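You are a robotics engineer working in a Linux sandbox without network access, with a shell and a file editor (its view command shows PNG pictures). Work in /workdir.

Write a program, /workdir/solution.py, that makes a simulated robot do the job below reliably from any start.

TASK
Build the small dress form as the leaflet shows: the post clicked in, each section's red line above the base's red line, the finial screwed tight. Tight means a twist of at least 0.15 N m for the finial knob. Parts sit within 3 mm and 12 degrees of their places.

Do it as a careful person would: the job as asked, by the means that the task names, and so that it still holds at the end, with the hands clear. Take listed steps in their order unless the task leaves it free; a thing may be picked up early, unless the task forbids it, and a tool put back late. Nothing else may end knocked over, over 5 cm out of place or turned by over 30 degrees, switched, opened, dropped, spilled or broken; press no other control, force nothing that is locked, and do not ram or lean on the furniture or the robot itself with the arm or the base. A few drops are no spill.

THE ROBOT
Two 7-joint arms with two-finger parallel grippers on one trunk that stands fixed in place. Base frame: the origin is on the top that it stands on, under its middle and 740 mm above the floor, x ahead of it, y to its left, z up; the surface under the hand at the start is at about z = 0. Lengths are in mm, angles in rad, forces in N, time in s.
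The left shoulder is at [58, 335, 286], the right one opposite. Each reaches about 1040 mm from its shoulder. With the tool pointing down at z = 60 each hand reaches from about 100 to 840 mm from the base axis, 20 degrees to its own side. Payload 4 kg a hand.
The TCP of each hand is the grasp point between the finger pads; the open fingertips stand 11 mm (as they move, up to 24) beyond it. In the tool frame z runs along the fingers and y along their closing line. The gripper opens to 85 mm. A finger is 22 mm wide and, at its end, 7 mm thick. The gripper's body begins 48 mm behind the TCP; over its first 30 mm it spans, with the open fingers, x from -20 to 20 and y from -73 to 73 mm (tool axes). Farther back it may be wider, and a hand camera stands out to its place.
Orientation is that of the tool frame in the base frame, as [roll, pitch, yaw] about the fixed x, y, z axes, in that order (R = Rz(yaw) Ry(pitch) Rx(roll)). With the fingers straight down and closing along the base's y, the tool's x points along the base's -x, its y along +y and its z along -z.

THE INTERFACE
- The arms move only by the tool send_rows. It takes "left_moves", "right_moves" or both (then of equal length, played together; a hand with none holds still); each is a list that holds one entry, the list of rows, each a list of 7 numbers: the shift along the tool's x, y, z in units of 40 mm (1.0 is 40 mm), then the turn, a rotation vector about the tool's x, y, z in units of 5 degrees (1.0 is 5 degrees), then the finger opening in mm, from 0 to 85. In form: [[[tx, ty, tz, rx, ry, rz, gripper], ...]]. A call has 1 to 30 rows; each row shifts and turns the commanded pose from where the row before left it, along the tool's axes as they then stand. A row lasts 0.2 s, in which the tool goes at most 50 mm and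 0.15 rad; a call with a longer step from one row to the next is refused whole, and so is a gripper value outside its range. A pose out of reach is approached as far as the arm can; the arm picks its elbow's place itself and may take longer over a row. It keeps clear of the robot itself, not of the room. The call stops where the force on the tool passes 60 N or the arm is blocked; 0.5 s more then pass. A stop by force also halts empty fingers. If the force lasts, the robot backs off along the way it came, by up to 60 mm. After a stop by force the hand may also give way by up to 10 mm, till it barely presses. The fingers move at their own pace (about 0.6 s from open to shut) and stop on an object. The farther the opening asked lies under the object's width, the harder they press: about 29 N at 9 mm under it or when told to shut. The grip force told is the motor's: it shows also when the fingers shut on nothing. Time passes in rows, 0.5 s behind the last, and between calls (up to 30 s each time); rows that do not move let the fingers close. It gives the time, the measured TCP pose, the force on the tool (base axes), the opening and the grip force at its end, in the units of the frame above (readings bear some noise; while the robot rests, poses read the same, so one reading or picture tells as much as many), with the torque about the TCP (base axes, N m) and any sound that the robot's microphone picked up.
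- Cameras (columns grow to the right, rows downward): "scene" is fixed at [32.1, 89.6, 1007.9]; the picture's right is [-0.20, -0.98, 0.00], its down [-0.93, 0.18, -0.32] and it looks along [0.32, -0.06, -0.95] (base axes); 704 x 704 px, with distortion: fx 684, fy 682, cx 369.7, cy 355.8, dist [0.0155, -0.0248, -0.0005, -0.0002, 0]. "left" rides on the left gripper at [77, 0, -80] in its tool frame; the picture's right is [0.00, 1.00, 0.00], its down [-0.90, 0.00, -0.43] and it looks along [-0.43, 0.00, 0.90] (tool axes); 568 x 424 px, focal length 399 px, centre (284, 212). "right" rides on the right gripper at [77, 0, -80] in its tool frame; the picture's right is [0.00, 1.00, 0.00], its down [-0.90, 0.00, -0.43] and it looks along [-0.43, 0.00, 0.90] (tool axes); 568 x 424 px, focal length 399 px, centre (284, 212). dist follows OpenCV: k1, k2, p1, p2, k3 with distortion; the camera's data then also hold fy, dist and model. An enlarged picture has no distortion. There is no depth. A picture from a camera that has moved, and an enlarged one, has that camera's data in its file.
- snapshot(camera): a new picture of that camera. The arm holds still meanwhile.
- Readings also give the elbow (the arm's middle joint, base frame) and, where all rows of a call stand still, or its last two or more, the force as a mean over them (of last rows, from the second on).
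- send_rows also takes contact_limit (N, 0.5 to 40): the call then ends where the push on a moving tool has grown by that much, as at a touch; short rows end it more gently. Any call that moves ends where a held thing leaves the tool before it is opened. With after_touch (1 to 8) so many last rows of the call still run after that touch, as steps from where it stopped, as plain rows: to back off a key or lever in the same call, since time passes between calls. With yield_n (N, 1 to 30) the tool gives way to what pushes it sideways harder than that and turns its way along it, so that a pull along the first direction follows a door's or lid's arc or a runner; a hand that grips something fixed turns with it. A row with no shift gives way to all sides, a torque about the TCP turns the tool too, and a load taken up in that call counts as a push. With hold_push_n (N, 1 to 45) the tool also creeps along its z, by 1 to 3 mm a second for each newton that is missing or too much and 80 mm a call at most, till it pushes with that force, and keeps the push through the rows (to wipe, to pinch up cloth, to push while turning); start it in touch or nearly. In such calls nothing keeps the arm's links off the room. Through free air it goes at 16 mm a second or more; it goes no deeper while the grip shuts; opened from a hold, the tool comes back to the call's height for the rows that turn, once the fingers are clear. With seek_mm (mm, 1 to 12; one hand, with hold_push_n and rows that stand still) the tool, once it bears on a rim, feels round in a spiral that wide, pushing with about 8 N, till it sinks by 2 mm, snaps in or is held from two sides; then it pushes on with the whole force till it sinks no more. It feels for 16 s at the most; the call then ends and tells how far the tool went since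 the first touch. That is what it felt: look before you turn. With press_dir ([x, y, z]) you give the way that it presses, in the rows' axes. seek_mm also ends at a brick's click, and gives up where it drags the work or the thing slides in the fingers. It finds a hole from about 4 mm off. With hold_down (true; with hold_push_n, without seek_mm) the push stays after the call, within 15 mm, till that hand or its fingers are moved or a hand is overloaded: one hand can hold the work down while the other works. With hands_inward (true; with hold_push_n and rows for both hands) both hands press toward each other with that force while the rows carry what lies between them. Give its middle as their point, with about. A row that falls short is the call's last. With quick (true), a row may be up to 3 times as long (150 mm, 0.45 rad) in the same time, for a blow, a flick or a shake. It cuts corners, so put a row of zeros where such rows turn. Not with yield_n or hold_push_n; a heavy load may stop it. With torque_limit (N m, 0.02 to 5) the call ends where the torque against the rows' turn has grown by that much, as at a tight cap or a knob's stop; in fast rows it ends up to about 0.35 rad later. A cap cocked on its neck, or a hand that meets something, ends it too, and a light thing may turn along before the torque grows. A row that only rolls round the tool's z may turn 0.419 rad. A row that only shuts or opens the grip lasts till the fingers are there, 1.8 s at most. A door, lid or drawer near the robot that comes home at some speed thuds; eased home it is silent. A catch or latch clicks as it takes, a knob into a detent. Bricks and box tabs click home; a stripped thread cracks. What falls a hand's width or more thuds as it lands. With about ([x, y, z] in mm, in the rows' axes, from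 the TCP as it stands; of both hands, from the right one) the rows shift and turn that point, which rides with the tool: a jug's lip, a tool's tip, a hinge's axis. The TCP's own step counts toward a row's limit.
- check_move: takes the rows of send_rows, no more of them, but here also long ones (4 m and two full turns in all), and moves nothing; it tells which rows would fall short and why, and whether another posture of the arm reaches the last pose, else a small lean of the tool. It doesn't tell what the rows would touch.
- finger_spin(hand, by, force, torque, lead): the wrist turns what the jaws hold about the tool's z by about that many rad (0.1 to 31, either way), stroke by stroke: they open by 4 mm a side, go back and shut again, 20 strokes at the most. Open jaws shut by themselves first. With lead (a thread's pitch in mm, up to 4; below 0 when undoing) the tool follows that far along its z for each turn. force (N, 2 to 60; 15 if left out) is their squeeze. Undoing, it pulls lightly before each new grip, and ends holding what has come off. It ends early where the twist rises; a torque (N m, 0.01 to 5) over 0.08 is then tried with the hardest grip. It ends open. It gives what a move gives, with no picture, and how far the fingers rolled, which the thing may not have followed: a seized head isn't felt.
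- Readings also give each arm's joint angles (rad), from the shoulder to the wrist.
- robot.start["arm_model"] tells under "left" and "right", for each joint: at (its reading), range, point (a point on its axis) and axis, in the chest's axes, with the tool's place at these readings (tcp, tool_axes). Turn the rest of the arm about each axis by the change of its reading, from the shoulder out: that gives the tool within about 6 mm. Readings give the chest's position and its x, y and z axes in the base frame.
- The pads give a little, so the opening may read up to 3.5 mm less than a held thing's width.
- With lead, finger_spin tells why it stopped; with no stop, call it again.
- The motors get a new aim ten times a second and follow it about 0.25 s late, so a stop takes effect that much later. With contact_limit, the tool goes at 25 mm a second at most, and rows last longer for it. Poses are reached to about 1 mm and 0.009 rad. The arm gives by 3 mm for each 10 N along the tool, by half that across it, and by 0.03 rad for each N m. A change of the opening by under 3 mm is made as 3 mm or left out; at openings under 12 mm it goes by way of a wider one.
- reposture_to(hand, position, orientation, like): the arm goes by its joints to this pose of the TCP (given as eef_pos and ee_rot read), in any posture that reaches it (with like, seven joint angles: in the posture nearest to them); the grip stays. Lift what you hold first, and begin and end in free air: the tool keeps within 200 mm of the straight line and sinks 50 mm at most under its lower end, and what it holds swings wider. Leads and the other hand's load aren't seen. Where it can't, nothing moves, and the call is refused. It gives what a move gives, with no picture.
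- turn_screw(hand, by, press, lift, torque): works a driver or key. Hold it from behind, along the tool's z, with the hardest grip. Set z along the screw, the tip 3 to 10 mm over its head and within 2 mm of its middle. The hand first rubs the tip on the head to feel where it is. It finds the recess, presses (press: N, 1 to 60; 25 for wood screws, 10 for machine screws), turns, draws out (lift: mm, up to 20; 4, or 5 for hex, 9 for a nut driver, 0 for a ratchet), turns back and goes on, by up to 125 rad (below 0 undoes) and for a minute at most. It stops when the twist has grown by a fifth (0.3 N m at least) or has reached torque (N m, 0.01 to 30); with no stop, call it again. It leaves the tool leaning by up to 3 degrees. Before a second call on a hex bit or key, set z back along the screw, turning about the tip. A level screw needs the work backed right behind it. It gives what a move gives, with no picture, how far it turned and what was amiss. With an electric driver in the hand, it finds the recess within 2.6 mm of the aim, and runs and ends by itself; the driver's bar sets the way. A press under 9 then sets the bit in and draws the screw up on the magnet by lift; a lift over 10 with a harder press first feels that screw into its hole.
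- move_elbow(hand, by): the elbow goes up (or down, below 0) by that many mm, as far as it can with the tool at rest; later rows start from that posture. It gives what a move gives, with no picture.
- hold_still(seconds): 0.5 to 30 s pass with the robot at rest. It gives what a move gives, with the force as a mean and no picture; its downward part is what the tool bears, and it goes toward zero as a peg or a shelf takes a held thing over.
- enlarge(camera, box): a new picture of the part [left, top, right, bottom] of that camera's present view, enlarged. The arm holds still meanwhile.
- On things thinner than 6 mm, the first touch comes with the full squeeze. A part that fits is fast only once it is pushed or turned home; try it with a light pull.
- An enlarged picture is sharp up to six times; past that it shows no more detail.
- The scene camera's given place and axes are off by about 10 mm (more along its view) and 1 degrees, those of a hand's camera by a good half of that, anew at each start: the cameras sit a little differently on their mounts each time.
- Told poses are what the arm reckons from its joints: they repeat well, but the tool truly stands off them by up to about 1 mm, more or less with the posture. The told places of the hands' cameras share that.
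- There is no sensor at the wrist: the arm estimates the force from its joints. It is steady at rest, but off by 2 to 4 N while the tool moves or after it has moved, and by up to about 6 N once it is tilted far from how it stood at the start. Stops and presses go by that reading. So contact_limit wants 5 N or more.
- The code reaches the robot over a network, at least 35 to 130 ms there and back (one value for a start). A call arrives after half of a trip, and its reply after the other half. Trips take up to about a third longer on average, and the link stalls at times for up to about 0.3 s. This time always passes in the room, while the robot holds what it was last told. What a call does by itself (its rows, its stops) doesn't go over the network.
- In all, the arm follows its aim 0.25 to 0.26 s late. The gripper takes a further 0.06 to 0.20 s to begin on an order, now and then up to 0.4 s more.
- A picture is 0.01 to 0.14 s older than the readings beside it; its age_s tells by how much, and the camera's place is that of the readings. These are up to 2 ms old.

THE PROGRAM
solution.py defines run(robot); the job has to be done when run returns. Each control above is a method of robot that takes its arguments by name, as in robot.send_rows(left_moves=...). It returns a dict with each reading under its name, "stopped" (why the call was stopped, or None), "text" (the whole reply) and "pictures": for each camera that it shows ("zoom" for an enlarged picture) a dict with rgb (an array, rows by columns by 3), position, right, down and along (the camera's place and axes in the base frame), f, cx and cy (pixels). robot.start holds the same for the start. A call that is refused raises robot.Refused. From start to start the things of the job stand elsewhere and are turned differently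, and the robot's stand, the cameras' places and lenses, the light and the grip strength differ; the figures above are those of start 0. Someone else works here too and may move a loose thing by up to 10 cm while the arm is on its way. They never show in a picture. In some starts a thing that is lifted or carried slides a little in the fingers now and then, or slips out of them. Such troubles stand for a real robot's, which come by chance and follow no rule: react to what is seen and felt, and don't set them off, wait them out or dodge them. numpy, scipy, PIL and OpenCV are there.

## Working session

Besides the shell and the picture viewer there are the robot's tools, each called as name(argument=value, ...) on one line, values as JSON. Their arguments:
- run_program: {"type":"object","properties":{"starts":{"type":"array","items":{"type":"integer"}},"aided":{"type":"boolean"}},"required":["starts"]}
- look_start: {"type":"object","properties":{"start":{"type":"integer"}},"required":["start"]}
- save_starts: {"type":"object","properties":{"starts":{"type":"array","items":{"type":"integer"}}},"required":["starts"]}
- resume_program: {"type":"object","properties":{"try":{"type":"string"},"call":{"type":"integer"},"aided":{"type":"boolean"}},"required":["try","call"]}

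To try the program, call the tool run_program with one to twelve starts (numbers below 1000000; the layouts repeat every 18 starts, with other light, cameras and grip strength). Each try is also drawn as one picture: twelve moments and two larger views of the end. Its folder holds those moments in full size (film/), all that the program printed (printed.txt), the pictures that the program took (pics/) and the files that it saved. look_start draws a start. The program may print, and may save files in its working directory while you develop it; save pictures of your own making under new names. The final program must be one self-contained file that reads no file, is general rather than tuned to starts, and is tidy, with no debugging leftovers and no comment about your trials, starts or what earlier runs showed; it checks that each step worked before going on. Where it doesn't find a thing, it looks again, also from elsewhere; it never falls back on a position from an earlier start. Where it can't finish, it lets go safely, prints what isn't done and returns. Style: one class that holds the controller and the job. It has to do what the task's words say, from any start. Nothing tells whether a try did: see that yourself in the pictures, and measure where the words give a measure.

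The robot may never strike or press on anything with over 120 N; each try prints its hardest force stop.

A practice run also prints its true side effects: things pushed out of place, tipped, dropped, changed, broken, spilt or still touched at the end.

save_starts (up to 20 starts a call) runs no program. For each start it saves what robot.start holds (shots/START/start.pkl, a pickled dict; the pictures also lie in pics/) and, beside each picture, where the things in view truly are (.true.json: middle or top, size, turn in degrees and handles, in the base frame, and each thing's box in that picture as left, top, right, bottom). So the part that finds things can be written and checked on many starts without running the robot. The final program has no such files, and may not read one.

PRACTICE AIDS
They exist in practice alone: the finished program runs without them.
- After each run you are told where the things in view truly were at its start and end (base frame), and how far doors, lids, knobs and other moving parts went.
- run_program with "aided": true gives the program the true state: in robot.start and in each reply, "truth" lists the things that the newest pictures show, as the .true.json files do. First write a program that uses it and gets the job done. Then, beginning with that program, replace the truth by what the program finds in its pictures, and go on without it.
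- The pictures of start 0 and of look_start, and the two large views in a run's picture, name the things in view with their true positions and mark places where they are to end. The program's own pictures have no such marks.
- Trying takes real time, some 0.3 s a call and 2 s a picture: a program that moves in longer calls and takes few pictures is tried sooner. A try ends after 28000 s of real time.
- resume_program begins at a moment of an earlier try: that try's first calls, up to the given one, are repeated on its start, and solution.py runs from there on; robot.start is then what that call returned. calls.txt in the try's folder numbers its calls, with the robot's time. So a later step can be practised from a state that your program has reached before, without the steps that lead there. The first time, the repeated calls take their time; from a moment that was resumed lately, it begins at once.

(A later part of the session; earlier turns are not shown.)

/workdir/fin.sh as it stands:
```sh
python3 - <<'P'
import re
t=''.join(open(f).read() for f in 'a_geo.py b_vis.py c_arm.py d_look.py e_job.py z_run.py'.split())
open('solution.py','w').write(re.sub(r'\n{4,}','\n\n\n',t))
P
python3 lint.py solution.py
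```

```bash
cd /workdir && sh fin.sh && mkdir -p bak69 && cp a_geo.py b_vis.py c_arm.py d_look.py e_job.py z_run.py solution.py bak69/ && cat a_geo.py
```

```text
unused method __init__
unused run
1743 lines; widths Counter({110: 140, 100: 107, 120: 10})
"""Builds the small dress form: the post, four sections, the neck disc and the finial.

The parts are found by fitting models of their shapes to the hand cameras' pictures. One hand carries a part, by way of
the table where it needs a new grip, while the other hand's camera lines it up with the post. Poses are 4 x 4 matrices
in the base frame, in mm; a part's own frame stands on its foot, with z up the post and the red line toward -y.
"""
import contextlib
import functools
import itertools
import re
from types import SimpleNamespace

import cv2
import numpy as np
from numpy.linalg import inv, norm
from scipy import ndimage
from scipy.optimize import least_squares
from scipy.sparse.csgraph import dijkstra
from scipy.spatial import cKDTree
from scipy.spatial.transform import Rotation

HANDS = ("left", "right")
SIDE = {"left": 1, "right": -1}
OTHER = {"left": "right", "right": "left"}
UP = np.array([0.0, 0.0, 1.0])
# A hand's camera in its tool frame.
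LENS = np.array([[0.0, -0.90275, -0.43018, 76.9],
                 [1.0, 0.0, 0.0, 0.0],
                 [0.0, -0.43018, 0.90275, -80.6],
                 [0.0, 0.0, 0.0, 1.0]])
# Kinds of edge, and materials.
ANY, DARK, RED = range(3)
TABLE, WOOD, LINEN, CORK, WALNUT, BRASS, SCARLET, BLACK, STEEL, PAPER, BLUE, UNSEEN = range(12)
# Each material's redness, blueness and brightness against the table's (as logarithms), then their spreads.
PALETTE = np.array([(0.000, 0.00, 0.00, 0.020, 0.030, 0.40), (0.172, -0.21, 0.20, 0.018, 0.040, 0.30),
                    (0.160, -0.10, 0.00, 0.016, 0.035, 0.45), (0.250, -0.20, 0.12, 0.020, 0.028, 0.25),
                    (0.340, -0.14, -0.50, 0.045, 0.075, 0.28), (0.000, -0.80, -0.15, 0.150, 0.220, 0.45),
                    (0.950, 0.00, -0.50, 0.250, 0.090, 0.35), (0.185, 0.06, -0.75, 0.030, 0.045, 0.25),
                    (0.187, 0.02, 0.15, 0.020, 0.040, 0.28), (0.177, 0.05, 0.72, 0.020, 0.035, 0.18),
                    (0.127, 0.24, -0.10, 0.025, 0.050, 0.50)])
SPOKES = 72


class Unfinished(Exception):
    """The job cannot go on."""


class Mishap(Exception):
    """A step went wrong and has to be tried anew."""


# Geometry

def unit(vector):
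    return vector / np.maximum(norm(vector, axis=-1, keepdims=True), 1e-9)


def turn(vector):
    return Rotation.from_rotvec(vector).as_matrix()


def frame(rotation=np.eye(3), at=(0, 0, 0)):
    pose = np.eye(4)
    pose[:3, :3], pose[:3, 3] = rotation, at
    return pose


def spun(degrees, axis=UP):
    return frame(turn(np.radians(degrees) * np.asarray(axis)))


def lift(height):
    return frame(at=UP * height)


def twist(vector):
    return frame(turn(vector[3:]), vector[:3])


def untwist(pose):
    return np.concatenate([pose[:3, 3], Rotation.from_matrix(pose[:3, :3]).as_rotvec()])


def carry(poses, points):
    return np.asarray(points, float) @ np.swapaxes(poses[..., :3, :3], -1, -2) + (
        poses[..., None, :3, 3] if poses.ndim > 2 else poses[:3, 3])


def leaning(yaw, lean=0.0, at=(0, 0, 0)):
    """Tool pose with the camera toward `yaw`; a positive lean raises the camera over the fingers."""
    return frame(at=at) @ spun(yaw) @ spun(180, (1, 0, 0)) @ spun(lean, (0, 1, 0))


def leverage(tools, points, axes):
    """How each joint shifts the tool (in units of 400 mm) and turns it."""
    return np.concatenate([np.cross(axes, tools[:, None, :3, 3] - points) / 400, axes], 2)


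def unwound(q):
    """Of the two sets of shoulder angles that give each posture, the one that is not wound round the back."""
    both = (np.array([q, q * [1, -1, 1, 1, 1, 1, 1] + [np.pi, 0, np.pi, 0, 0, 0, 0]]) + np.pi) % (2 * np.pi) - np.pi
    faults = 2 * (np.abs(both[..., 0] - both[..., 2]) > np.pi) + (both[..., 1] < -0.2)
    return both[faults.argmin(0), np.arange(len(q))]


def tip_reach(width):
    return np.interp(width, [0, 14, 30, 50, 70, 85], [24, 24, 23.3, 21, 16.5, 11])


# Models of the parts, the hand and the robot's stand

def path(points, kind):
    """Marks along a line on a surface; seen from outside, the dark or red side is on its left."""
    marks = []
    for start, end in zip(points, points[1:]):
        count = int(np.clip(norm(end - start) / 2, 1, 5) + norm(end - start) / 6)
        places = start + np.outer((np.arange(count) + 0.5) / count, end - start)
        marks.append(np.column_stack([places, np.tile([*unit(end - start), kind], (count, 1))]))
    return np.vstack(marks)


def slot(a, b, z):
    return path(np.array([(a, b, z), (-a, b, z), (-a, -b, z), (a, -b, z), (a, b, z)])[::1 if z else -1], DARK)


def bore(radius, z):
    angles = np.linspace(0, 2 * np.pi, 25)[::1 if z else -1]
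    return path(np.column_stack([radius * np.cos(angles), radius * np.sin(angles), 0 * angles + z]), DARK)


def wedge(spread, *stations):
    """Both borders of the red line, which runs along -y through the stations (radius, z)."""
    left, right = (np.array([(side * r * spread, -r, z) for r, z in stations]) for side in (-1, 1))
    return np.vstack([path(left, RED), path(right[::-1], RED)])


def girth(profile, angles):
    """Radii of rows (z, half length, half depth behind, half depth in front, squareness, bulge of the breast)."""
    _, a, back, front, power, bulge = profile.T[..., None]
    radii = (np.abs(np.cos(angles) / a) ** power
             + np.abs(np.sin(angles) / np.where(angles > np.pi, front, back)) ** power) ** (-1 / power)
    radii += bulge * np.exp(-((np.abs(angles - 1.5 * np.pi) - 0.55) / 0.35) ** 2)
    return radii, np.dstack([radii * np.cos(angles), radii * np.sin(angles), radii * 0 + profile[:, :1]])


def thinned(points, pitch):
    return np.unique(np.round(points / pitch), axis=0, return_index=True)[1]


def loft(profile, paint, rings=(), marks=()):
    """A body from rows as in `girth`, or (z, radius) where it is round; `paint` gives the material at x, y, z."""
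    profile = np.array([(*row, 0)[:6] if len(row) > 2 else (row[0], *[row[1]] * 3, 2, 0) for row in profile], float)
    radii, loops = girth(profile, np.linspace(0, 2 * np.pi, SPOKES + 1))
    levels = profile[:, 0] + 1e-6 * np.arange(len(profile))

    def around(loop):
        return np.vstack([loop[1:], loop[1]]) - np.vstack([loop[-2], loop[:-1]])

    points, normals, marks = [], [], list(marks)
    hull = [loops[0] * [1e-3, 1e-3, 1], *loops, loops[-1] * [1e-3, 1e-3, 1]]
    for low, high in zip(hull, hull[1:]):
        for share in np.linspace(0, 1, 2 + int(norm(high[0] - low[0]) / 3)):
            points.append(low + share * (high - low))
            normals.append(unit(np.cross(around(points[-1]), high - low)))
    for level, kind, way in rings:
        marks.append(path(np.apply_along_axis(lambda line: np.interp(level, levels, line), 0, loops)[::way], kind))
    keep = thinned(np.vstack(points), min(4, radii.max() / 6))
    skin, outward, marks = np.vstack(points)[keep], np.vstack(normals)[keep], np.vstack(marks)
    marks = np.hstack([marks, outward[cKDTree(skin).query(marks[:, :3])[1]]])
    middle = UP * skin[:, 2].mean()
    return SimpleNamespace(points=np.array(points), normals=np.array(normals), marks=marks, levels=levels, radii=radii,
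                           height=profile[-1, 0], middle=middle, span=norm(skin - middle, axis=1).max(), skin=skin,
                           outward=outward, paint=paint(*skin.T) + np.zeros(len(skin), int))


def section(tape, tape_width, *rows):
    """A foam section: linen sides with seams, tape and the red line, and cork ends round a slot."""
    profile = np.array([(*row, 0)[:6] for row in rows])
    top, (_, a, back, front, power, _) = profile[-1, 0], profile.T[..., None]

    def meridian(degrees):
        x, y = (np.sign(v) * abs(v) ** (2 / power) for v in (np.cos(np.radians(degrees)), np.sin(np.radians(degrees))))
        return girth(profile, np.arctan2(y * np.where(y < 0, front, back), x * a) % (2 * np.pi))[1][:, 0]

    def paint(x, y, z):
        areas = [(abs(x) < 7.5) & (abs(y) < 4.5), abs(x) < -0.15 * y, z % top < 0.01]
        return np.select(areas, [BLACK, SCARLET, CORK], LINEN)

    bands = [(266.4, 273.6, RED), (0, 3.8, DARK), (176.2, 180, DARK)]
    bands += [(seam - 1.8, seam + 1.8, DARK) for seam in (60, 120, 240, 300)]
    marks = [path(line, kind) for low, high, kind in bands for line in (meridian(high), meridian(low)[::-1])]
    x, y, _ = meridian(273.6)[-1]
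    marks += [slot(7.5, 4.5, top), slot(7.5, 4.5, 0), wedge(-x / y, (4.5, top), (-y, top))]
    rings = [(top, ANY, 1), (0, ANY, 1), (tape - tape_width / 2, DARK, 2), (tape + tape_width / 2, DARK, -2)]
    return loft(profile, paint, rings, marks)


BAR = (6.8, 3.85, 3.85, 12)
SHAPES = {
    "base": loft([(1.2, 73.8), (10, 75), (12.7, 73.4), (28, 22)],
                 lambda x, y, z: np.where(abs(x) < -0.07 * y, SCARLET, BLACK),
                 (), [slot(7.15, 4.15, 28), wedge(0.0695, (4.15, 28), (22, 28), (73.4, 12.7))]),
    "post": loft([(0, *BAR), (34, *BAR), (34, 8.1), (40.2, 14), (43.8, 14), (43.8, *BAR), (223.2, *BAR),
                  (223.2, 2.9), (243, 2.9), (244, 2.1)], lambda x, y, z: np.where(abs(z - 39) < 5, BRASS, STEEL),
                 [(z, ANY, 1) for z in (0, 43.7, 223.1)]),
    "hip": section(17.6, 2.0, (0, 42.5, 26.9, 24.8, 2.36), (7.5, 43.7, 28.3, 25.7, 2.36), (15, 44.1, 29, 26, 2.36),
                   (22.5, 43.9, 28.9, 26, 2.36), (30, 42.8, 28, 25.8, 2.36), (37.5, 41, 26.3, 25.2, 2.36),
                   (45, 38.3, 24.4, 24.4, 2.36)),
    "waist": section(23.0, 2.0, (0, 38.4, 24.5, 24.6, 2.36), (7.5, 36.2, 22.8, 24, 2.36), (15, 33.3, 21.2, 23, 2.36),
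                     (22.5, 31.6, 20.3, 22.5, 2.36), (30, 31.7, 20.4, 22.7, 2.36), (37.5, 32.6, 20.9, 23.3, 2.36),
                     (45, 33.4, 21.5, 24.2, 2.36)),
    "bust": section(22.6, 1.9, (0, 33.5, 21.6, 24.3, 2.38), (7, 35.3, 22.5, 26, 2.38, 0.3),
                    (14, 36.7, 23.1, 27.7, 2.38, 1.2), (21, 37.9, 23.5, 29, 2.38, 2.4), (28, 38.8, 24, 28.8, 2.38, 2),
                    (35, 39.2, 24.3, 27, 2.38, 0.6), (42, 39.4, 24.5, 25.2, 2.38)),
    "shoulder": section(38.8, 1.0, (0, 39.6, 24.6, 25.4, 2.38), (6, 42.9, 24, 23.9, 2.34), (12, 46, 22.1, 21, 2.31),
                        (18, 45.4, 19.6, 17.6, 2.26), (24, 35.1, 17.3, 15.5, 2.21), (30, 20.4, 15.6, 14.1, 2.17),
                        (35, 15.4, 14.4, 12.7, 2.13), (40, 14.2, 13.2, 12.6, 2.09), (48, 13.3, 12.9, 12.4, 2.04)),
    "disc": loft([(0, 15), (1, 16), (9, 16), (10, 15)], lambda x, y, z: WALNUT, (), [bore(3.5, 10), bore(3.5, 0)]),
    "finial": loft([(0, 10.9), (3.1, 10.9), (4.9, 8.95), (12.2, 8.95), (15.3, 13.35), (26.8, 13.1), (34, 3.9)],
                   lambda x, y, z: np.where(z < 12.3, BRASS, WALNUT), [(0, ANY, 1), (12.2, ANY, 1)], [bore(2.6, 0)]),
    "finger": loft([(-60, 10, 16, 2, 8), (-12, 10, 10, 2, 8), (0, 10, 4, 2, 8)], lambda x, y, z: BLACK, [(0, ANY, 1)]),
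}
SECTIONS = ("hip", "waist", "bust", "shoulder")
ORDER = ("post", *SECTIONS, "disc", "finial")
KINDS = (("base",), ("post",), SECTIONS, ("disc", "finial"))
ROUND = np.array([spun(angle) for angle in range(0, 360, 15)])
SYMMETRY = {"post": ROUND[::12], "disc": ROUND, "finial": ROUND, **{name: ROUND[:1] for name in SECTIONS}}


@functools.cache
def hand_balls(width):
    """The hand as balls (x, y, z, radius with margin) in the tool frame; the pads come first."""
    half, tip = width / 2, tip_reach(width)
    balls = [(x, side * (half + 4), tip - z, 4) for side in (-1, 1) for x in (-7.5, 0, 7.5) for z in range(4, 38, 8)]
    for side, x, share in itertools.product((-1, 1), (-10, 10), np.linspace(0, 1, 4)):
        for ys, zs, radius in (((half + 20, 62), (tip - 46, -75), 13), ((half + 12, 8), (tip - 40, -60), 12)):
            balls.append((x, side * np.interp(share, (0, 1), ys), np.interp(share, (0, 1), zs), radius))
    balls += [(0, y, -85, 27) for y in (-18, 18)] + [(0, 0, z, 42) for z in (-115, -150)]
    balls += [(-47, y, z, 17) for y in (-9, 9) for z in (-96, -114)] + [(85, 0, -105, 28), (58, 0, -128, 24)]
    balls += [(62, y, -156, 30) for y in (-32, 0, 32)] + [(0, 0, z, 56) for z in range(-190, -320, -30)]
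    return np.array(balls, float)


def part_balls(name):
    skin = SHAPES[name].skin
    return np.pad(skin[thinned(skin, 14.0)], ((0, 0), (0, 1)), constant_values=4.0)


def ball_points(balls):
    index = np.arange(60) + 0.5
    z = index / 30 - 1
    spread = np.column_stack([np.sqrt(1 - z * z) * np.cos(2.4 * index), np.sqrt(1 - z * z) * np.sin(2.4 * index), z])
    return (balls[:, None, :3] + balls[:, None, 3:] * spread).reshape(-1, 3)


def sheet_points(corner, along, across, pitch):
    lines = [np.linspace(0, 1, int(norm(side) / pitch) + 1)[:, None] * side for side in (along, across)]
    return (corner + lines[0][:, None] + lines[1]).reshape(-1, 3)


def walls(ahead, aside):
    """The wall beyond the table and the one to its right, as far as an arm can get."""
    return np.vstack([sheet_points((ahead, -900, 0), (0, 2200, 0), (0, 0, 1400), 25),
                      sheet_points((-900, -aside, 0), (ahead + 900, 0, 0), (0, 0, 1400), 25)])


# The robot's mast with a wide margin, its head and foot, and the arms' columns.
STAND = ball_points(np.vstack([np.linspace((-19, 0, 110, 40), (-190, 0, 950, 40), 40),
                               np.linspace((-150, 0, 870, 75), (-90, 0, 850, 75), 5),
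                               np.linspace((-40, 0, 105, 25), (50, 0, 105, 25), 5),
                               np.linspace((0, 0, 0, 55), (0, 0, 60, 50), 3),
                               *(np.linspace((60, y, 0, 48), (60, y, 290, 54), 25) for y in (-330, 330))]))
# Postures from which to start solving for an arm's joints.
SEEDS = np.array([(0.5 + swivel, 0.5, swivel, 1.8, roll, pitch, 0)
                  for swivel in (-1.2, 0, 1.2) for roll in (-1, 1) for pitch in (-1, 1)])
# The map of the table: its corner, the size of a cell and the number of cells.
GRID = np.array([-100.0, -900.0])
CELL = 2.0
GRID_SHAPE = (500, 900)
# Heights: a parts board, the floor and rim of the base's socket, the post's collar and its stud.
BOARD = 9.0
SOCKET_FLOOR = 10.0
SOCKET_RIM = 28.0
COLLAR = 43.8
STUD = 20.8
# How far a hand stands off a grip, a part hovers over the form, and the jaws ease off foam.
BACK_OFF = 70.0
HOVER = 20.0
EASE = 0.5


def grip_ways(name):
    """Ways to hold a part, each as the tool's pose at the place of contact, how far back the TCP stands, and a cost."""
    if name == "post":
        leans = (-75, -65, -55, -45, -35, 55, 65, 75, 85)
        # A flat hand grips higher up, to keep its wrist off what lies on the table.
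        return [(leaning(yaw, lean, UP * (z + 8 * (lean > 80))), depth,
                 0.6 * (lean > 0) + 0.5 * (z > 100) + abs(abs(lean) - 45) / 40 + depth / 3 - 4)
                for yaw in (0, 90) for z in (80, 160) for lean in leans for depth in (13, 22)]
    if name == "finial":
        by_the_foot = [(leaning(0, lean, UP * 2), 17, 6) for lean in (-155, -135, -110, 110, 135, 155, 180)]
        by_the_ends = [(lift(17) @ spun(roll, (1, 0, 0)) @ leaning(0), 18, 6) for roll in (-90, 90)]
        return [(leaning(0, 0, UP * 21), 7, 0), (leaning(0, 180, UP * 21), 15, 1), *by_the_foot, *by_the_ends] + [
            (leaning(0, lean, UP * 21) @ frame(at=(-offset * np.sin(np.radians(2 * lean)), 0, 0)), depth,
             abs(abs(lean) % 90 - 45) / 30 + 3 - offset)
            for lean in (-135, -125, -65, -55, -45, -35, 35, 45, 55, 65, 90, 115, 135)
            for offset, depth in ((3, 15.3), (0, 18.5))]
    if name == "disc":
        return ([(leaning(0, 0, UP * 5), 21, 0)] + [(leaning(0, lean, UP * 5), 18, 3) for lean in (-55, 55)]
                + [(leaning(0, lean, UP * 8.5) @ frame(at=(6.5 * np.sign(lean), 0, 0)), 18.6, abs(lean) / 30)
                   for lean in (-50, -35, -20, 20, 35, 50)])
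    height = SHAPES[name].height
    flip = lift(height) @ spun(180, (0, 1, 0))
    ways = [(spun(yaw) @ leaning(0, lean, (-np.sign(lean) * offset, 0, 29)), 0, abs(lean) / 100 + offset / 15)
            for yaw in (0, 180) for lean in (0, -20, 20, -30, -38, -45, 45, 52, 60, 70)
            for offset in (0, 8, 16) if lean or not offset]
    ways += [(leaning(yaw, lean, UP * 29), 8, 1.5) for yaw in (0, 180) for lean in (0, -25, 25)]
    flipped = [(flip @ spun(yaw) @ leaning(0, lean, (-np.sign(lean) * offset, 0, 29)), depth, 1) for yaw in (0, 180)
               for lean, offset, depth in ((0, 0, 0), (0, 0, 8), (-30, 8, 6), (30, 8, 6), (-45, 8, 0), (45, 8, 0))]
    flank = UP * 16 * (name != "shoulder")
    by_the_ends = [(lift(height / 2) @ spun(roll, (1, 0, 0)) @ leaning(yaw, lean, flank), 18, 1)
                   for roll in (-90, 90) for yaw in (0, 180) for lean in (-25, 0, 25)]
    if name == "shoulder":
        return (flipped + by_the_ends + [(leaning(yaw, 0, UP * 42), 18, 0) for yaw in range(0, 360, 30)]
                + [(leaning(yaw, lean, UP * 44), 20, 2) for yaw in (90, 270) for lean in (-75, -60, -45, 45, 60, 75)])
    lengthwise = [(side @ leaning(yaw, lean, UP * (height - 6)), 13 if name == "hip" else 8, 3)
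                  for side in (np.eye(4), flip) for yaw in (90, 270) for lean in (-20, 0, 20)]
    return ways + flipped + lengthwise + by_the_ends


@functools.cache
def grips(name, spare):
    """The ways in which the hand fits round a part, centred on what lies between its pads, opened by `spare` more."""
    shape, found = SHAPES[name], []
    tree = cKDTree(shape.skin)
    for contact, depth, cost in grip_ways(name):
        x, y, z = carry(inv(contact @ lift(-depth)), shape.points.reshape(-1, 3)).T
        width = 50
        for _ in range(2):
            between = y[(np.abs(x) < 11) & (z > -16) & (z < min(21.5, tip_reach(width) + 1))]
            width = np.ptp(between)
        pose, balls = contact @ frame(at=(0, between.min() + width / 2, -depth)), hand_balls(round(width))[30:]
        if width < 81.5 and (tree.query(carry(pose, balls[:, :3]))[0] > balls[:, 3] - 2).all():
            found.append(SimpleNamespace(pose=pose, width=width, gape=min(85, width + spare), cost=cost))
    return found
```

```bash
cd /workdir && cat c_arm.py
```

```text
class DressFormBuilder:
    """Drives both arms, finds the parts with the hand cameras and stacks them on the base."""

    def __init__(self, robot):
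        self.robot = robot
        self.state = robot.start
        self.chest = np.array(robot.start["chest position"], float)
        self.links = {hand: {key: np.array(value, float) for key, value in robot.start["arm_model"][hand].items()}
                      for hand in HANDS}
        self.aim = {hand: self.reading(hand) for hand in HANDS}
        self.opening = {hand: 85.0 for hand in HANDS}
        self.trail = {hand: [] for hand in HANDS}
        self.mounts = {hand: np.eye(4) for hand in HANDS}
        self.chance = np.random.default_rng(0)
        self.table = {}
        self.sightings = np.zeros((2, *GRID_SHAPE))
        self.floor = np.zeros(GRID_SHAPE)
        self.room = np.zeros((0, 3))
        self.extent = np.array([570.0, 600.0])
        self.poses = {}
        self.built = []
        self.current = self.held = None
        self.last_seen = frame(at=(300, 0, 0))
        self.busy = HANDS[0]
        self.clicked = self.tight = False

    # Kinematics and clearance

    def reading(self, hand):
        rotation = Rotation.from_euler("xyz", self.state[hand + "_ee_rot"]).as_matrix()
        return frame(rotation, self.state[hand + "_eef_pos"])

    def joints(self, hand):
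        return np.array(self.state[hand + "_joint angles"], float)

    def chain(self, hand, q):
        """Tool poses, joint points and joint axes for rows of joint angles."""
        links = self.links[hand]
        rotation, shift = np.tile(np.eye(3), (len(q), 1, 1)), np.tile(self.chest, (len(q), 1))
        points, axes = np.empty((2, len(q), 7, 3))
        for i, (point, axis) in enumerate(zip(links["point"], unit(links["axis"]))):
            points[:, i], axes[:, i] = rotation @ point + shift, rotation @ axis
            angle, cross = (q[:, i] - links["at"][i])[:, None, None], np.cross(np.eye(3), axis)
            rotation = rotation @ (np.eye(3) + np.sin(angle) * cross + (1 - np.cos(angle)) * (cross @ cross))
            shift = points[:, i] - rotation @ point
        tools = np.tile(np.eye(4), (len(q), 1, 1))
        tools[:, :3, :3], tools[:, :3, 3] = rotation @ links["tool_axes"].T, rotation @ links["tcp"] + shift
        return tools, points, axes

    def solve(self, hand, q, goals, steps, afresh=False):
        """Joint angles for each goal, with the elbow high and the joints off their ends, and which of them fit."""
        low, high = self.links[hand]["range"].T
        for left in range(steps, -1, -1):
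            tools, points, axes = self.chain(hand, q)
            turns = Rotation.from_matrix(goals[:, :3, :3] @ tools[:, :3, :3].transpose(0, 2, 1)).as_rotvec()
            miss = np.hstack([(goals[:, :3, 3] - tools[:, :3, 3]) / 400, turns])
            if not left:
                return q, norm(miss, axis=1) < 0.01
            jacobian = leverage(tools, points, axes)
            ease = -0.8 * np.clip((2 * q - low - high) / (high - low), -1, 1) ** 7
            ease[:, :3] += np.cross(axes[:, :3], points[:, 3:4] - points[:, :3])[..., 2] / 1500
            ease *= afresh and left > 2
            rest = miss[..., None] - jacobian.transpose(0, 2, 1) @ ease[..., None]
            damped = jacobian.transpose(0, 2, 1) @ jacobian + 1e-3 * np.eye(6)
            move = ease + (jacobian @ np.linalg.solve(damped, rest))[..., 0]
            q = q + move / np.maximum(1, np.abs(move).max(1, keepdims=True) / 0.6)
            if afresh:
                q[:, 1::2] = np.clip(q[:, 1::2], low[1::2], high[1::2])
                q = unwound(q)

    def arm_points(self, hand):
        points, balls = self.chain(hand, self.joints(hand)[None])[1][0], hand_balls(round(self.opening[hand]))[30::2]
        links = [np.linspace((*points[i], 60), (*points[i + 2], 60), 10) for i in (1, 3)]
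        return ball_points(np.vstack([*links, np.column_stack([carry(self.aim[hand], balls[:, :3]), balls[:, 3]])]))

    def obstacles(self, hand, *skip):
        """Everything that this hand has to keep off, as a search tree; a part that is lost may be on the form."""
        poses = dict(self.poses)
        if self.held and self.held.hand != hand:
            poses[self.held.name] = self.carried()
        elif self.current and not self.held:
            poses.setdefault(self.current, self.seat(self.current))
        parts = [carry(pose, SHAPES[name].skin) for name, pose in poses.items() if name not in skip]
        return cKDTree(np.vstack([STAND, walls(*self.extent), self.room, self.arm_points(OTHER[hand]), *parts]))

    def hand_gap(self, tree, tools, balls):
        """How far the balls, carried by each tool pose, stay from things; negative where they touch the ground."""
        centres = carry(tools, balls[:, :3])
        gap = np.minimum(tree.query(centres, distance_upper_bound=100)[0], 100) - balls[:, 3]
        cells = np.moveaxis((centres[..., :2] - GRID) / CELL, -1, 0)
        over = centres[..., 2] - balls[:, 3] - ndimage.map_coordinates(self.floor, cells, order=0)
        return np.where(over < 1, np.minimum(gap, over - 1), gap).min(-1)

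    def arm_gap(self, hand, tree, q):
        """How far the links stay from things and the hand from its own upper arm.

        Near a singular posture, where the arm misjudges the force on the tool, the gap counts as small too.
        """
        tools, points, axes = self.chain(hand, q)
        jacobian = leverage(tools, points, axes)
        freedom = np.sqrt(np.abs(np.linalg.eigvalsh(jacobian.transpose(0, 2, 1) @ jacobian)[:, 0]))
        shoulder, elbow, wrist = points[:, 1], points[:, 3], points[:, 5]
        upper = np.linspace(shoulder, elbow, 8, axis=1)
        links = np.hstack([upper[:, 4:], np.linspace(elbow, wrist, 6, axis=1)])
        gap = np.minimum(tree.query(links, distance_upper_bound=120)[0], links[..., 2]).min(1) - 62
        own = carry(tools, [(0, 0, 0), (0, 0, -80), (70, 0, -120), (0, 0, -190)])
        return np.min([gap, norm(own[:, :, None] - upper[:, None], axis=3).min((1, 2)) - 110, 1000 * freedom - 50], 0)

    def reach(self, hand, tree, routes, caution):
        """For each route of tool poses: what it costs to follow it from several postures, and those postures."""
        low, high = self.links[hand]["range"].T
        seeds = np.vstack([SEEDS, self.joints(hand)])
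        goals = np.repeat(routes, len(seeds), 0)
        first, fits = self.solve(hand, np.tile(seeds, (len(routes), 1)), goals[:, 0], 22, afresh=True)
        live, q, cost = np.arange(len(first)), first, np.zeros(len(first))
        for i in range(routes.shape[1]):
            if i:
                q, fits = self.solve(hand, q, goals[live, i], 5)
            margin, gap = np.minimum(q - low, high - q), self.arm_gap(hand, tree, q)
            strain = (12 * (np.maximum(0.4 - margin, 0) ** 2).sum(1) + 4 * np.maximum(0.4 - np.abs(q[:, 5]), 0)
                      + 8 * np.maximum(0.8 - np.abs(q[:, 3]), 0)
                      + np.maximum(30 - gap, 0) / 20 + np.maximum(550 - self.chain(hand, q)[1][:, 3, 2], 0) / 150)
            good = fits & (margin.min(1) > 0.05 + 0.015 * caution) & (gap > 2 * caution)
            cost[live] = np.where(good, np.maximum(cost[live], strain), np.inf)
            live, q = live[good], q[good]
            if not len(live):
                break
        cost += 0.06 * np.abs(first - self.joints(hand)).sum(1)
        return cost.reshape(len(routes), -1), first.reshape(len(routes), -1, 7)

    def rate(self, hand, tree, routes, widths, caution=0):
        """Like `reach`, for a bundle of routes per entry of `widths`; the hand has to pass clear at those widths.

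        `caution` widens the margins, by so many mm at the gripper's body.
        """
        def balls(width):
            plain = hand_balls(round(width))
            return plain + np.outer(np.clip(-plain[:, 2] / 80, 0, 2), (0, 0, 0, caution))

        dense = np.concatenate([routes[:, :, :1], *np.linspace(routes[:, :, :-1], routes[:, :, 1:], 5)[1:]], 2)
        gap = np.array([np.min([self.hand_gap(tree, tools, balls(width)) for width in some], (0, 2))
                        for tools, some in zip(dense, widths)])
        size, clear = (*gap.shape, len(SEEDS) + 1), gap > 0
        cost, q = np.full(size, np.inf), np.zeros((*size, 7))
        if clear.any():
            cost[clear], q[clear] = self.reach(hand, tree, routes[clear], caution)
        return cost + 2 * (np.maximum(12 - gap[..., None], 0) / 12) ** 2, q

    # Motion

    def assume(self, hand, pose):
        """Takes the tool to be at a pose, unless the reading, which is noisy, clearly says otherwise."""
        gap = untwist(inv(pose) @ self.reading(hand))
        agrees = norm(gap[:3]) < 3.5 and norm(gap[3:]) < 0.03
        self.aim[hand] = pose if agrees else self.reading(hand)
        return agrees

    def note(self, reply):
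        """Takes in a reply: the post's click, a place where an arm touched something, a part gone from the fingers."""
        self.state = reply
        self.clicked |= "snap" in reply["text"]
        for hand in HANDS:
            self.assume(hand, self.aim[hand])
            if re.search(hand + r" [a-z ]*arm leant", reply["text"]):
                self.room = np.vstack([self.room, reply[hand + "_elbow"]])
        held = self.held
        if held and (reply[held.hand + "_width"] < 0.4 * held.width or reply[held.hand + "_finger_force"] < 0.8
                     or "left the tool" in reply["text"]):
            self.last_seen, self.held = self.carried(), None
            raise Mishap("it slipped out of the fingers")
        return reply

    def send(self, hand, rows, **options):
        return self.note(self.robot.send_rows(**{hand + "_moves": [rows]}, **options))

    def rest(self, hand, rows=1, **options):
        return self.send(hand, [[0, 0, 0, 0, 0, 0, self.opening[hand]]] * rows, **options)

    def jaws(self, hand, opening):
        self.opening[hand] = float(opening)
        return self.rest(hand)[hand + "_width"]

    def glide(self, hand, goal, stride=30.0, **options):
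        """Moves the tool in a straight line; tells whether it got there."""
        start = self.aim[hand]
        way = untwist(inv(start) @ goal)
        count = int(np.ceil(max(norm(way[:3]) / stride, 250 * norm(way[3:]) / stride, 1)))
        rows = [[*(turn(-way[3:] * i / count) @ way[:3] / count / 40), *np.degrees(way[3:]) / count / 5,
                 self.opening[hand]] for i in range(count)]
        for i in range(0, count, 30):
            if self.send(hand, np.array(rows[i:i + 30]).tolist(), **options)["stopped"]:
                done = untwist(inv(start) @ self.reading(hand))[:3] @ way[:3] / max(way[:3] @ way[:3], 1)
                self.assume(hand, start @ twist(way * done))
                return False
        return self.assume(hand, goal)

    def laden(self, hand):
        return self.held is not None and self.held.hand == hand

    def load_balls(self, hand):
        balls = hand_balls(round(self.state[hand + "_width"]))
        if self.laden(hand):
            load = part_balls(self.held.name)
            balls = np.vstack([balls, np.column_stack([carry(self.held.pose, load[:, :3]), load[:, 3]])])
        return balls

    def waypoints(self, hand, ends):
        """Random postures: beside and over the ends of a way, along the tool's line between them, and far afield."""
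        (low, high), rng = self.links[hand]["range"].T, self.chance
        tools, picks = self.chain(hand, ends)[0], rng.integers(1, len(ends), 300)
        shares, scatter = rng.random((300, 2)), np.linspace(0.1, 1.1, 300)[:, None]
        guesses = ends[0] + shares[:, :1] * (ends[picks] - ends[0])
        guesses = rng.normal(guesses, scatter ** 2).clip(low + 0.1, high - 0.1)
        between = self.chain(hand, guesses)[0]
        between[:, :3, 3] = (tools[0, :3, 3] + shares[:, [0, 0, 1]] * (tools[picks] - tools[0])[:, :3, 3]
                             + rng.uniform((-80, -80, 0), (80, 80, 100), (300, 3)) * scatter)
        aims = np.vstack([*(lift(height) @ tools for height in (40, 100, 170, 260)), tools @ lift(-80), between])
        near, fits = self.solve(hand, np.vstack([*[ends] * 5, guesses]), aims, 8)
        far = rng.normal(ends[picks] / 2 + ends[0] / 2, scatter).clip(low + 0.1, high - 0.1)
        return np.vstack([*self.trail[hand][-16:], near[fits & ((low + 0.1 < near) & (near < high - 0.1)).all(1)], far])

    def find_way(self, hand, goals, costs, margin):
        """Picks a goal posture and those to pass on the way, so that arm, hand and load stay clear by the margin.

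        It searches a random roadmap for the cheapest way and tests only the links that such a way uses; a barred link
        makes those like it dearer. With a load, a short and low way is the cheaper one.
        """
        tree, balls, ends = self.obstacles(hand), self.load_balls(hand), np.vstack([self.joints(hand), goals])

        def gap(q):
            tools = self.chain(hand, q)[0]
            ground = (carry(tools, balls[:, :3])[..., 2] - balls[:, 3]).min(1) - BOARD
            return np.min([self.hand_gap(tree, tools, balls), self.arm_gap(hand, tree, q), ground], 0)

        @functools.cache
        def barred(a, b, stride):
            q = np.linspace(nodes[a], nodes[b], 3 + int(np.abs(nodes[b] - nodes[a]).sum() / stride))
            need = np.min([np.minimum(margin, room[i] - 3 + 12 * np.abs(q - nodes[i]).sum(1)) for i in (a, b)], 0)
            return (gap(q) <= need).any()

        nodes = np.vstack([ends, self.waypoints(hand, ends)])
        room = gap(nodes)
        keep = (room > margin * 0.6) | (np.arange(len(nodes)) < len(ends))
        nodes, room = nodes[keep], room[keep]
        apart = np.abs(nodes - nodes[:, None]).sum(2) ** 2
        lengths = 1 + apart / 4
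        if self.laden(hand):
            tools, points, axes = self.chain(hand, nodes)
            runs = 400 * (nodes - nodes[:, None]) @ leverage(tools, points, axes)[..., :3]
            risks = norm(runs, axis=2) * np.maximum(tools[:, 2, 3, None] + runs[..., 2] / 4, 60)
            lengths += (risks + risks.T) / 5000
        for _ in range(1000):
            distances, before = dijkstra(lengths, indices=0, return_predecessors=True)
            way = [1 + np.argmin(costs + distances[1:len(ends)] / 10)]
            if before[way[0]] < 0:
                break
            while way[0]:
                way.insert(0, before[way[0]])
            link = next((link for stride in (0.4, 0.06) for link in zip(way, way[1:]) if barred(*link, stride)), None)
            if link is None:
                return way[-1] - 1, list(nodes[way])
            lengths += 2 * np.outer(np.exp(-apart[link[0]] / 16), np.exp(-apart[link[1]] / 2))
            lengths[link] = np.inf
        return None, None

    def swing(self, hand, a, b, goal=None):
        """Goes from posture `a` to `b`, in parts so short that the tool keeps a tame course; gently with a load."""
        tools, (bulge, stride) = self.chain(hand, np.linspace(a, b, 9))[0], (6, 0.5) if self.laden(hand) else (70, 1.7)
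        places = tools[:, :3, 3]
        tame = (norm(places - np.linspace(places[0], places[-1], 9), axis=1).max() < bulge
                and places[:, 2].min() > places[[0, -1], 2].min() - 25 and np.abs(b - a).max() < stride)
        pose = tools[-1] if goal is None else goal
        if tame:
            if self.laden(hand) and self.glide(hand, pose, 20) and np.abs(self.joints(hand) - b).max() < 0.15:
                return True
            try:
                reply = self.robot.reposture_to(hand=hand, position=pose[:3, 3].tolist(), like=b.tolist(),
                                                orientation=Rotation.from_matrix(pose[:3, :3]).as_euler("xyz").tolist())
                self.aim[hand] = pose
                return not self.note(reply)["stopped"] and np.abs(self.joints(hand) - b).max() < 0.6
            except self.robot.Refused:
                if np.abs(b - a).max() < 0.3:
                    return False
        return self.swing(hand, a, (a + b) / 2) and self.swing(hand, (a + b) / 2, b, goal)

    def travel(self, hand, goals, cost, q):
        """Takes the tool through free air to the cheapest goal that it can get to, and tells which, or None."""
        order = []
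        for i, k in zip(*np.unravel_index(np.argsort(cost, None)[:np.isfinite(cost).sum()], cost.shape)):
            if len(order) < 48 and all(np.abs(q[i, k] - q[other]).sum() > 0.5 for other in order):
                order.append((i, k))
        for count, margin in ((12, 25), (48, 25), (48, 15), (48, 15)):
            some = tuple(np.transpose(order[:count]))
            best, way = self.find_way(hand, q[some], cost[some], margin) if order else (None, None)
            if way is not None:
                i = order.pop(best)[0]
                self.trail[hand] += way
                if all(self.swing(hand, a, b, goals[i] if b is way[-1] else None) for a, b in zip(way, way[1:])):
                    return i
        return None

    def rate_poses(self, hand, goals):
        routes = np.array(goals)[None, :, None]
        (cost,), (q,) = self.rate(hand, self.obstacles(hand), routes, [[self.state[hand + "_width"]]])
        return cost, q

    def go_to_any(self, hand, goals, costs=0.0):
        cost, q = self.rate_poses(hand, goals)
        return self.travel(hand, goals, cost + np.reshape(costs, (-1, 1)), q) is not None

    def picture(self, hand, point=None, radius=None):
        """A picture by the hand's camera, enlarged round `point` if one is given."""
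        if point is None:
            shot = self.robot.snapshot(camera=hand)["pictures"][hand]
        else:
            x, y, z = carry(inv(self.aim[hand] @ LENS @ self.mounts[hand]), point)
            size = np.array([284.0, 212.0])
            half = size * np.clip(399 * radius / max(z, 1) / 212, 1 / 6, 1)
            middle = np.clip(size + 399 * np.array([x, y]) / max(z, 1), half, 2 * size - half)
            box = np.round([*(middle - half), *(middle + half)]).astype(int).tolist()
            shot = self.robot.enlarge(camera=hand, box=box)["pictures"]["zoom"]
        axes = Rotation.from_matrix(np.column_stack([shot["right"], shot["down"], shot["along"]])).as_matrix()
        told = frame(axes, shot["position"])
        self.aim[hand] = told @ inv(LENS)
        return SimpleNamespace(rgb=shot["rgb"], f=shot["f"], centre=np.array([shot["cx"], shot["cy"]]) - 0.5, cache={},
                               camera=told @ self.mounts[hand], tool=self.aim[hand], width=self.state[hand + "_width"])
```

```bash
cd /workdir && cat d_look.py
```

```text
    # Looking

    def view(self, point, yaw, lean, distance):
        """The tool pose from which the camera looks at a point."""
        tool = leaning(yaw, lean)
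        camera = tool @ LENS
        return frame(tool[:3, :3], point - camera[:3, 2] * distance - camera[:3, 3])

    def face(self, hand, point, yaw, lean, distance):
        """Aims the camera at a point, from about the direction given."""
        ways = np.array(list(itertools.product((0, -20, 20, -45, 45, -75, 75), (0, -10, 10))))
        goals = [self.view(point, yaw + more, lean + up, distance) for more, up in ways]
        return self.go_to_any(hand, goals, np.abs(ways) @ (0.04, 0.1))

    def park(self, hand):
        if abs(self.aim[hand][1, 3]) < 440 or self.aim[hand][2, 3] < 400:
            self.go_to_any(hand, [leaning(-yaw * SIDE[hand], 0, (250, 470 * SIDE[hand], 430)) for yaw in (0, 60, 120)])

    def look(self, hand, point=None, radius=None):
        """A picture with the material of each pixel."""
        shot = self.picture(hand, point, radius)
        if hand not in self.table:
            self.table[hand] = table_colour(shot)
        shot.labels = np.where(unmasked(shot), materials(shot, self.table[hand]), UNSEEN)
        shot.labels[[0, -1]] = shot.labels[:, [0, -1]] = UNSEEN
        return shot

    def map_room(self, shots):
        """Places the leaflet, which leans back from its lower edge, and the walls round it; tells whether it shows."""
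        sheets = []
        for shot in shots:
            areas = ndimage.label(ndimage.binary_opening(np.isin(shot.labels, (PAPER, STEEL)), np.ones((7, 7))))[0]
            white = np.bincount(areas.ravel(), (shot.labels == PAPER).ravel()) > 1500
            paper = rays(shot, np.argwhere(white[areas] & (areas > 0))[:, ::-1], 0)
            paper = paper[(paper[:, 0] > 280) & (np.abs(paper[:, 1]) < 420)]
            if len(paper) > 1000:
                turned = {angle: carry(spun(-angle), paper) for angle in range(-12, 13)}
                edges = {angle: points[points[:, 0] < np.percentile(points[:, 0], 0.2) + 15]
                         for angle, points in turned.items()}
                angle = max(edges, key=lambda angle: len(edges[angle]))
                x, y, _ = edges[angle].T
                corner = (np.percentile(x, 10) - 4, y.min() - 8, 0)
                sheets.append(carry(spun(angle), sheet_points(corner, (0, np.ptp(y) + 16, 0), (135, 0, 265), 10)))
        if not sheets:
            return False
        self.room = np.vstack(sheets)
        self.extent = np.maximum(table_extent(shots), (self.room[:, 0].mean() + 120, 600))
        return True

    def map_ground(self, shots):
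        """Adds what the pictures show of the table's extent, of the boards and of the cloth that lies about."""
        self.extent = np.maximum(self.extent, table_extent(shots))
        cells = np.dstack([*(np.indices(GRID_SHAPE) * CELL + GRID[:, None, None]), np.full(GRID_SHAPE, 5.0)])
        for shot in shots:
            self.sightings += [labels_at(shot, cells) == material for material in (TABLE, WOOD)]
        unknown = self.sightings.sum(0) == 0
        nearest = ndimage.distance_transform_edt(unknown, return_distances=False, return_indices=True)
        board = ndimage.binary_opening((self.sightings[1] > self.sightings[0])[tuple(nearest)], np.ones((9, 9)))
        self.floor = BOARD * ndimage.binary_dilation(board, np.ones((5, 5)))
        space = np.array([cells[::5, ::5] + UP * height for height in (5, 35, 65, 95)])
        seen = np.array([labels_at(shot, space) for shot in shots])
        cloth = (seen == BLUE).any(0) & np.isin(seen, (BLUE, STEEL, BLACK, UNSEEN)).all(0)
        cloth = ndimage.binary_opening(cloth & ((seen != UNSEEN).sum(0) > 1), np.ones((1, 3, 3)))
        self.room = np.vstack([self.room, space[np.logical_and.accumulate(cloth)]])

    def loose(self):
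        return [name for name in ORDER if name not in self.built]

    def covers(self, name):
        """The other parts of the form, which may hide some of this one, in its own frame."""
        return [(other, inv(self.poses[name]) @ self.poses[other]) for other in ("base", *self.built) if other != name]

    def place(self, name, pose):
        """Notes where a part is. The base stands level, and what is built on it goes along."""
        if name == "base":
            pose = frame(at=pose[:3, 3] * [1, 1, 0]) @ spun(np.degrees(np.arctan2(pose[1, 0], pose[0, 0])))
            self.poses.update({other: pose @ relative for other, relative in self.covers(name)})
        self.poses[name] = pose

    def calibrate(self, hand):
        """Finds how the camera sits on the hand, from views of the base all round; tells whether they agree."""
        middle, views = carry(self.poses["base"], 20 * UP), []
        for yaw, lean, distance in ((150, 25, 400), *((yaw, 0, 270) for yaw in (150, 90, 30, -30)), (-60, -20, 300)):
            if self.face(hand, middle, -SIDE[hand] * yaw, lean, distance):
                shot = self.picture(hand, middle, 100)
                pose, score = fit("base", self.poses["base"], [shot], (15, 15, 15, 2, 2, 5), (16, 10, 6, 3, 2, 1.2, 1))
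                if score > 0.42:
                    views.append((shot.tool @ LENS, inv(shot.camera) @ pose @ lift(20)))
        if len(views) < 4:
            return False

        def misses(x):
            base = inv(frame(turn(UP * x[8]) @ self.poses["base"][:3, :3], (x[6], x[7], 20)))
            gaps = np.array([untwist(base @ told @ twist(x[:6]) @ seen) for told, seen in views])
            return np.concatenate([(gaps * [1, 1, 0.5, 50, 50, 100]).ravel(), x[:6] * np.repeat([0.05, 25], 3)])

        answer = least_squares(misses, [0] * 6 + [*middle[:2], 0], loss="soft_l1", f_scale=0.5)
        self.mounts[hand] = twist(answer.x[:6])
        self.place("base", frame(turn(UP * answer.x[8]) @ self.poses["base"][:3, :3], (*answer.x[6:8], 0)))
        return np.sort(np.abs(answer.fun[:-6]).reshape(-1, 6).max(1))[-2] < 2.5

    def survey(self, middle, yaw, names):
        """Looks at the table round `middle` from above and from two sides, and tells which of the parts it finds."""
        hand = HANDS[int(middle[1] < 0)]
        self.park(OTHER[hand])
        if not self.face(hand, np.array([*middle[:2], 0.0]), yaw, 25, 620):
            return []
        self.jaws(hand, 85)
        wide = [self.look(hand)]
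        self.extent = np.maximum(self.extent, table_extent(wide))
        tree, marks = self.obstacles(hand, *(ORDER if "base" in names else self.loose()), "base"), []
        for kind in ([name for name in kind if name in names] for kind in KINDS):
            for name in kind:
                for place in places(name, wide[0], tree, len(kind) + 1):
                    if all(mark.kind != kind or norm(mark.place - place) > SHAPES[name].span for mark in marks):
                        radius = 1.1 * SHAPES[name].span + 22
                        shots = [self.look(hand, place, radius)]
                        marks.append(SimpleNamespace(kind=kind, place=place, radius=radius, shots=shots))
        if marks and (self.built or "base" not in names):
            for side in (90 * SIDE[hand], -90 * SIDE[hand]):
                if self.face(hand, np.mean([mark.place for mark in marks], 0), side, -10, 480):
                    wide.append(self.look(hand))
                    for mark in marks:
                        if labels_at(wide[-1], mark.place) != UNSEEN and in_sight(mark.place, wide[-1], tree, 9):
                            mark.shots.append(self.look(hand, mark.place, mark.radius))
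            self.map_ground(wide)
        covers = self.covers("base") if "base" in names else []
        results, found = [], {}
        for mark in marks:
            for tumbled in (False, True)[:1 + bool(self.built)]:
                tried = [(*recognise(name, mark.place, mark.shots, covers, tumbled), name) for name in mark.kind]
                results += tried
                if max(score for score, _, _ in tried) > 0.5:
                    break
        for score, pose, name in sorted(results, key=lambda result: -result[0]):
            at = carry(pose, SHAPES[name].middle)
            if (score > (0.3 if name == "post" else 0.42) and name not in found and at[2] < 75
                    and all(norm(at - other) > 20 for other in found.values())):
                found[name] = at
                self.place(name, bedded(name, pose))
        return list(found)

    def search(self, wanted, near=None):
        """Looks over the table, first round `near`, until it has seen the wanted parts; tells whether it has."""
        wanted = set(wanted)
        half = ((310, 240, 0), (260, 380, -60), (400, 330, 0), (270, 60, -90), (300, 520, 0), (140, 160, -120))
        stations = [((x, side * y), side * yaw) for side in (1, -1) for x, y, yaw in half]
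        if near is not None:
            near = np.clip(near[:2], (260, -420), (420, 420))
            stations.sort(key=lambda station: norm(near - station[0]))
            stations = [(near, 0), (near, -90 * np.sign(near[1])), *stations]
        for middle, yaw in stations:
            names = [name for kind in KINDS if wanted & set(kind) for name in kind if name not in self.built]
            wanted -= set(self.survey(middle, yaw, names))
            if not wanted:
                return True
        return False

    def get_bearings(self):
        """Maps the room, finds the base, calibrates both cameras on it and finds the other parts."""
        for hand in HANDS:
            self.glide(hand, lift(max(0, 420 - self.aim[hand][2, 3])) @ self.aim[hand])
        self.room = sheet_points((0, -900, 280), (0, 1800, 0), (600, 0, 0), 20)
        for ahead, aside in ((330, 200), (400, 80), (400, 320)):
            shots = []
            for hand in HANDS:
                self.park(OTHER[hand])
                self.face(hand, np.array([ahead, aside * SIDE[hand], 0]), 0, 25, 620)
                shots.append(self.look(hand))
            if self.map_room(shots):
                break
        else:
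            raise Unfinished("the leaflet is nowhere to be seen")
        if not self.search(["base"], np.array([300, -10])):
            raise Unfinished("the base is nowhere to be seen")
        for hand in HANDS[::-1]:
            self.park(OTHER[hand])
            if not self.calibrate(hand):
                self.search(["base"], self.poses["base"][:3, 3])
                self.calibrate(hand)
        for hand, shot in zip(HANDS, shots):
            shot.camera = shot.camera @ self.mounts[hand]
        self.map_room(shots)
        found = self.survey((310, 240), 0, SECTIONS) + self.survey((310, -240), 0, ("post", "disc", "finial"))
        if set(ORDER) - set(found):
            self.search(set(ORDER) - set(found), np.array([260, 380 if set(SECTIONS) - set(found) else -380]))
        if "post" in self.poses:
            cradle = carry(self.poses["post"], list(itertools.product((-14, 0, 14), [0], (35, 122, 200))))
            self.room = np.vstack([self.room, cradle[cradle[:, 2] > 22], cradle[cradle[:, 2] > 22] - 10 * UP])
```

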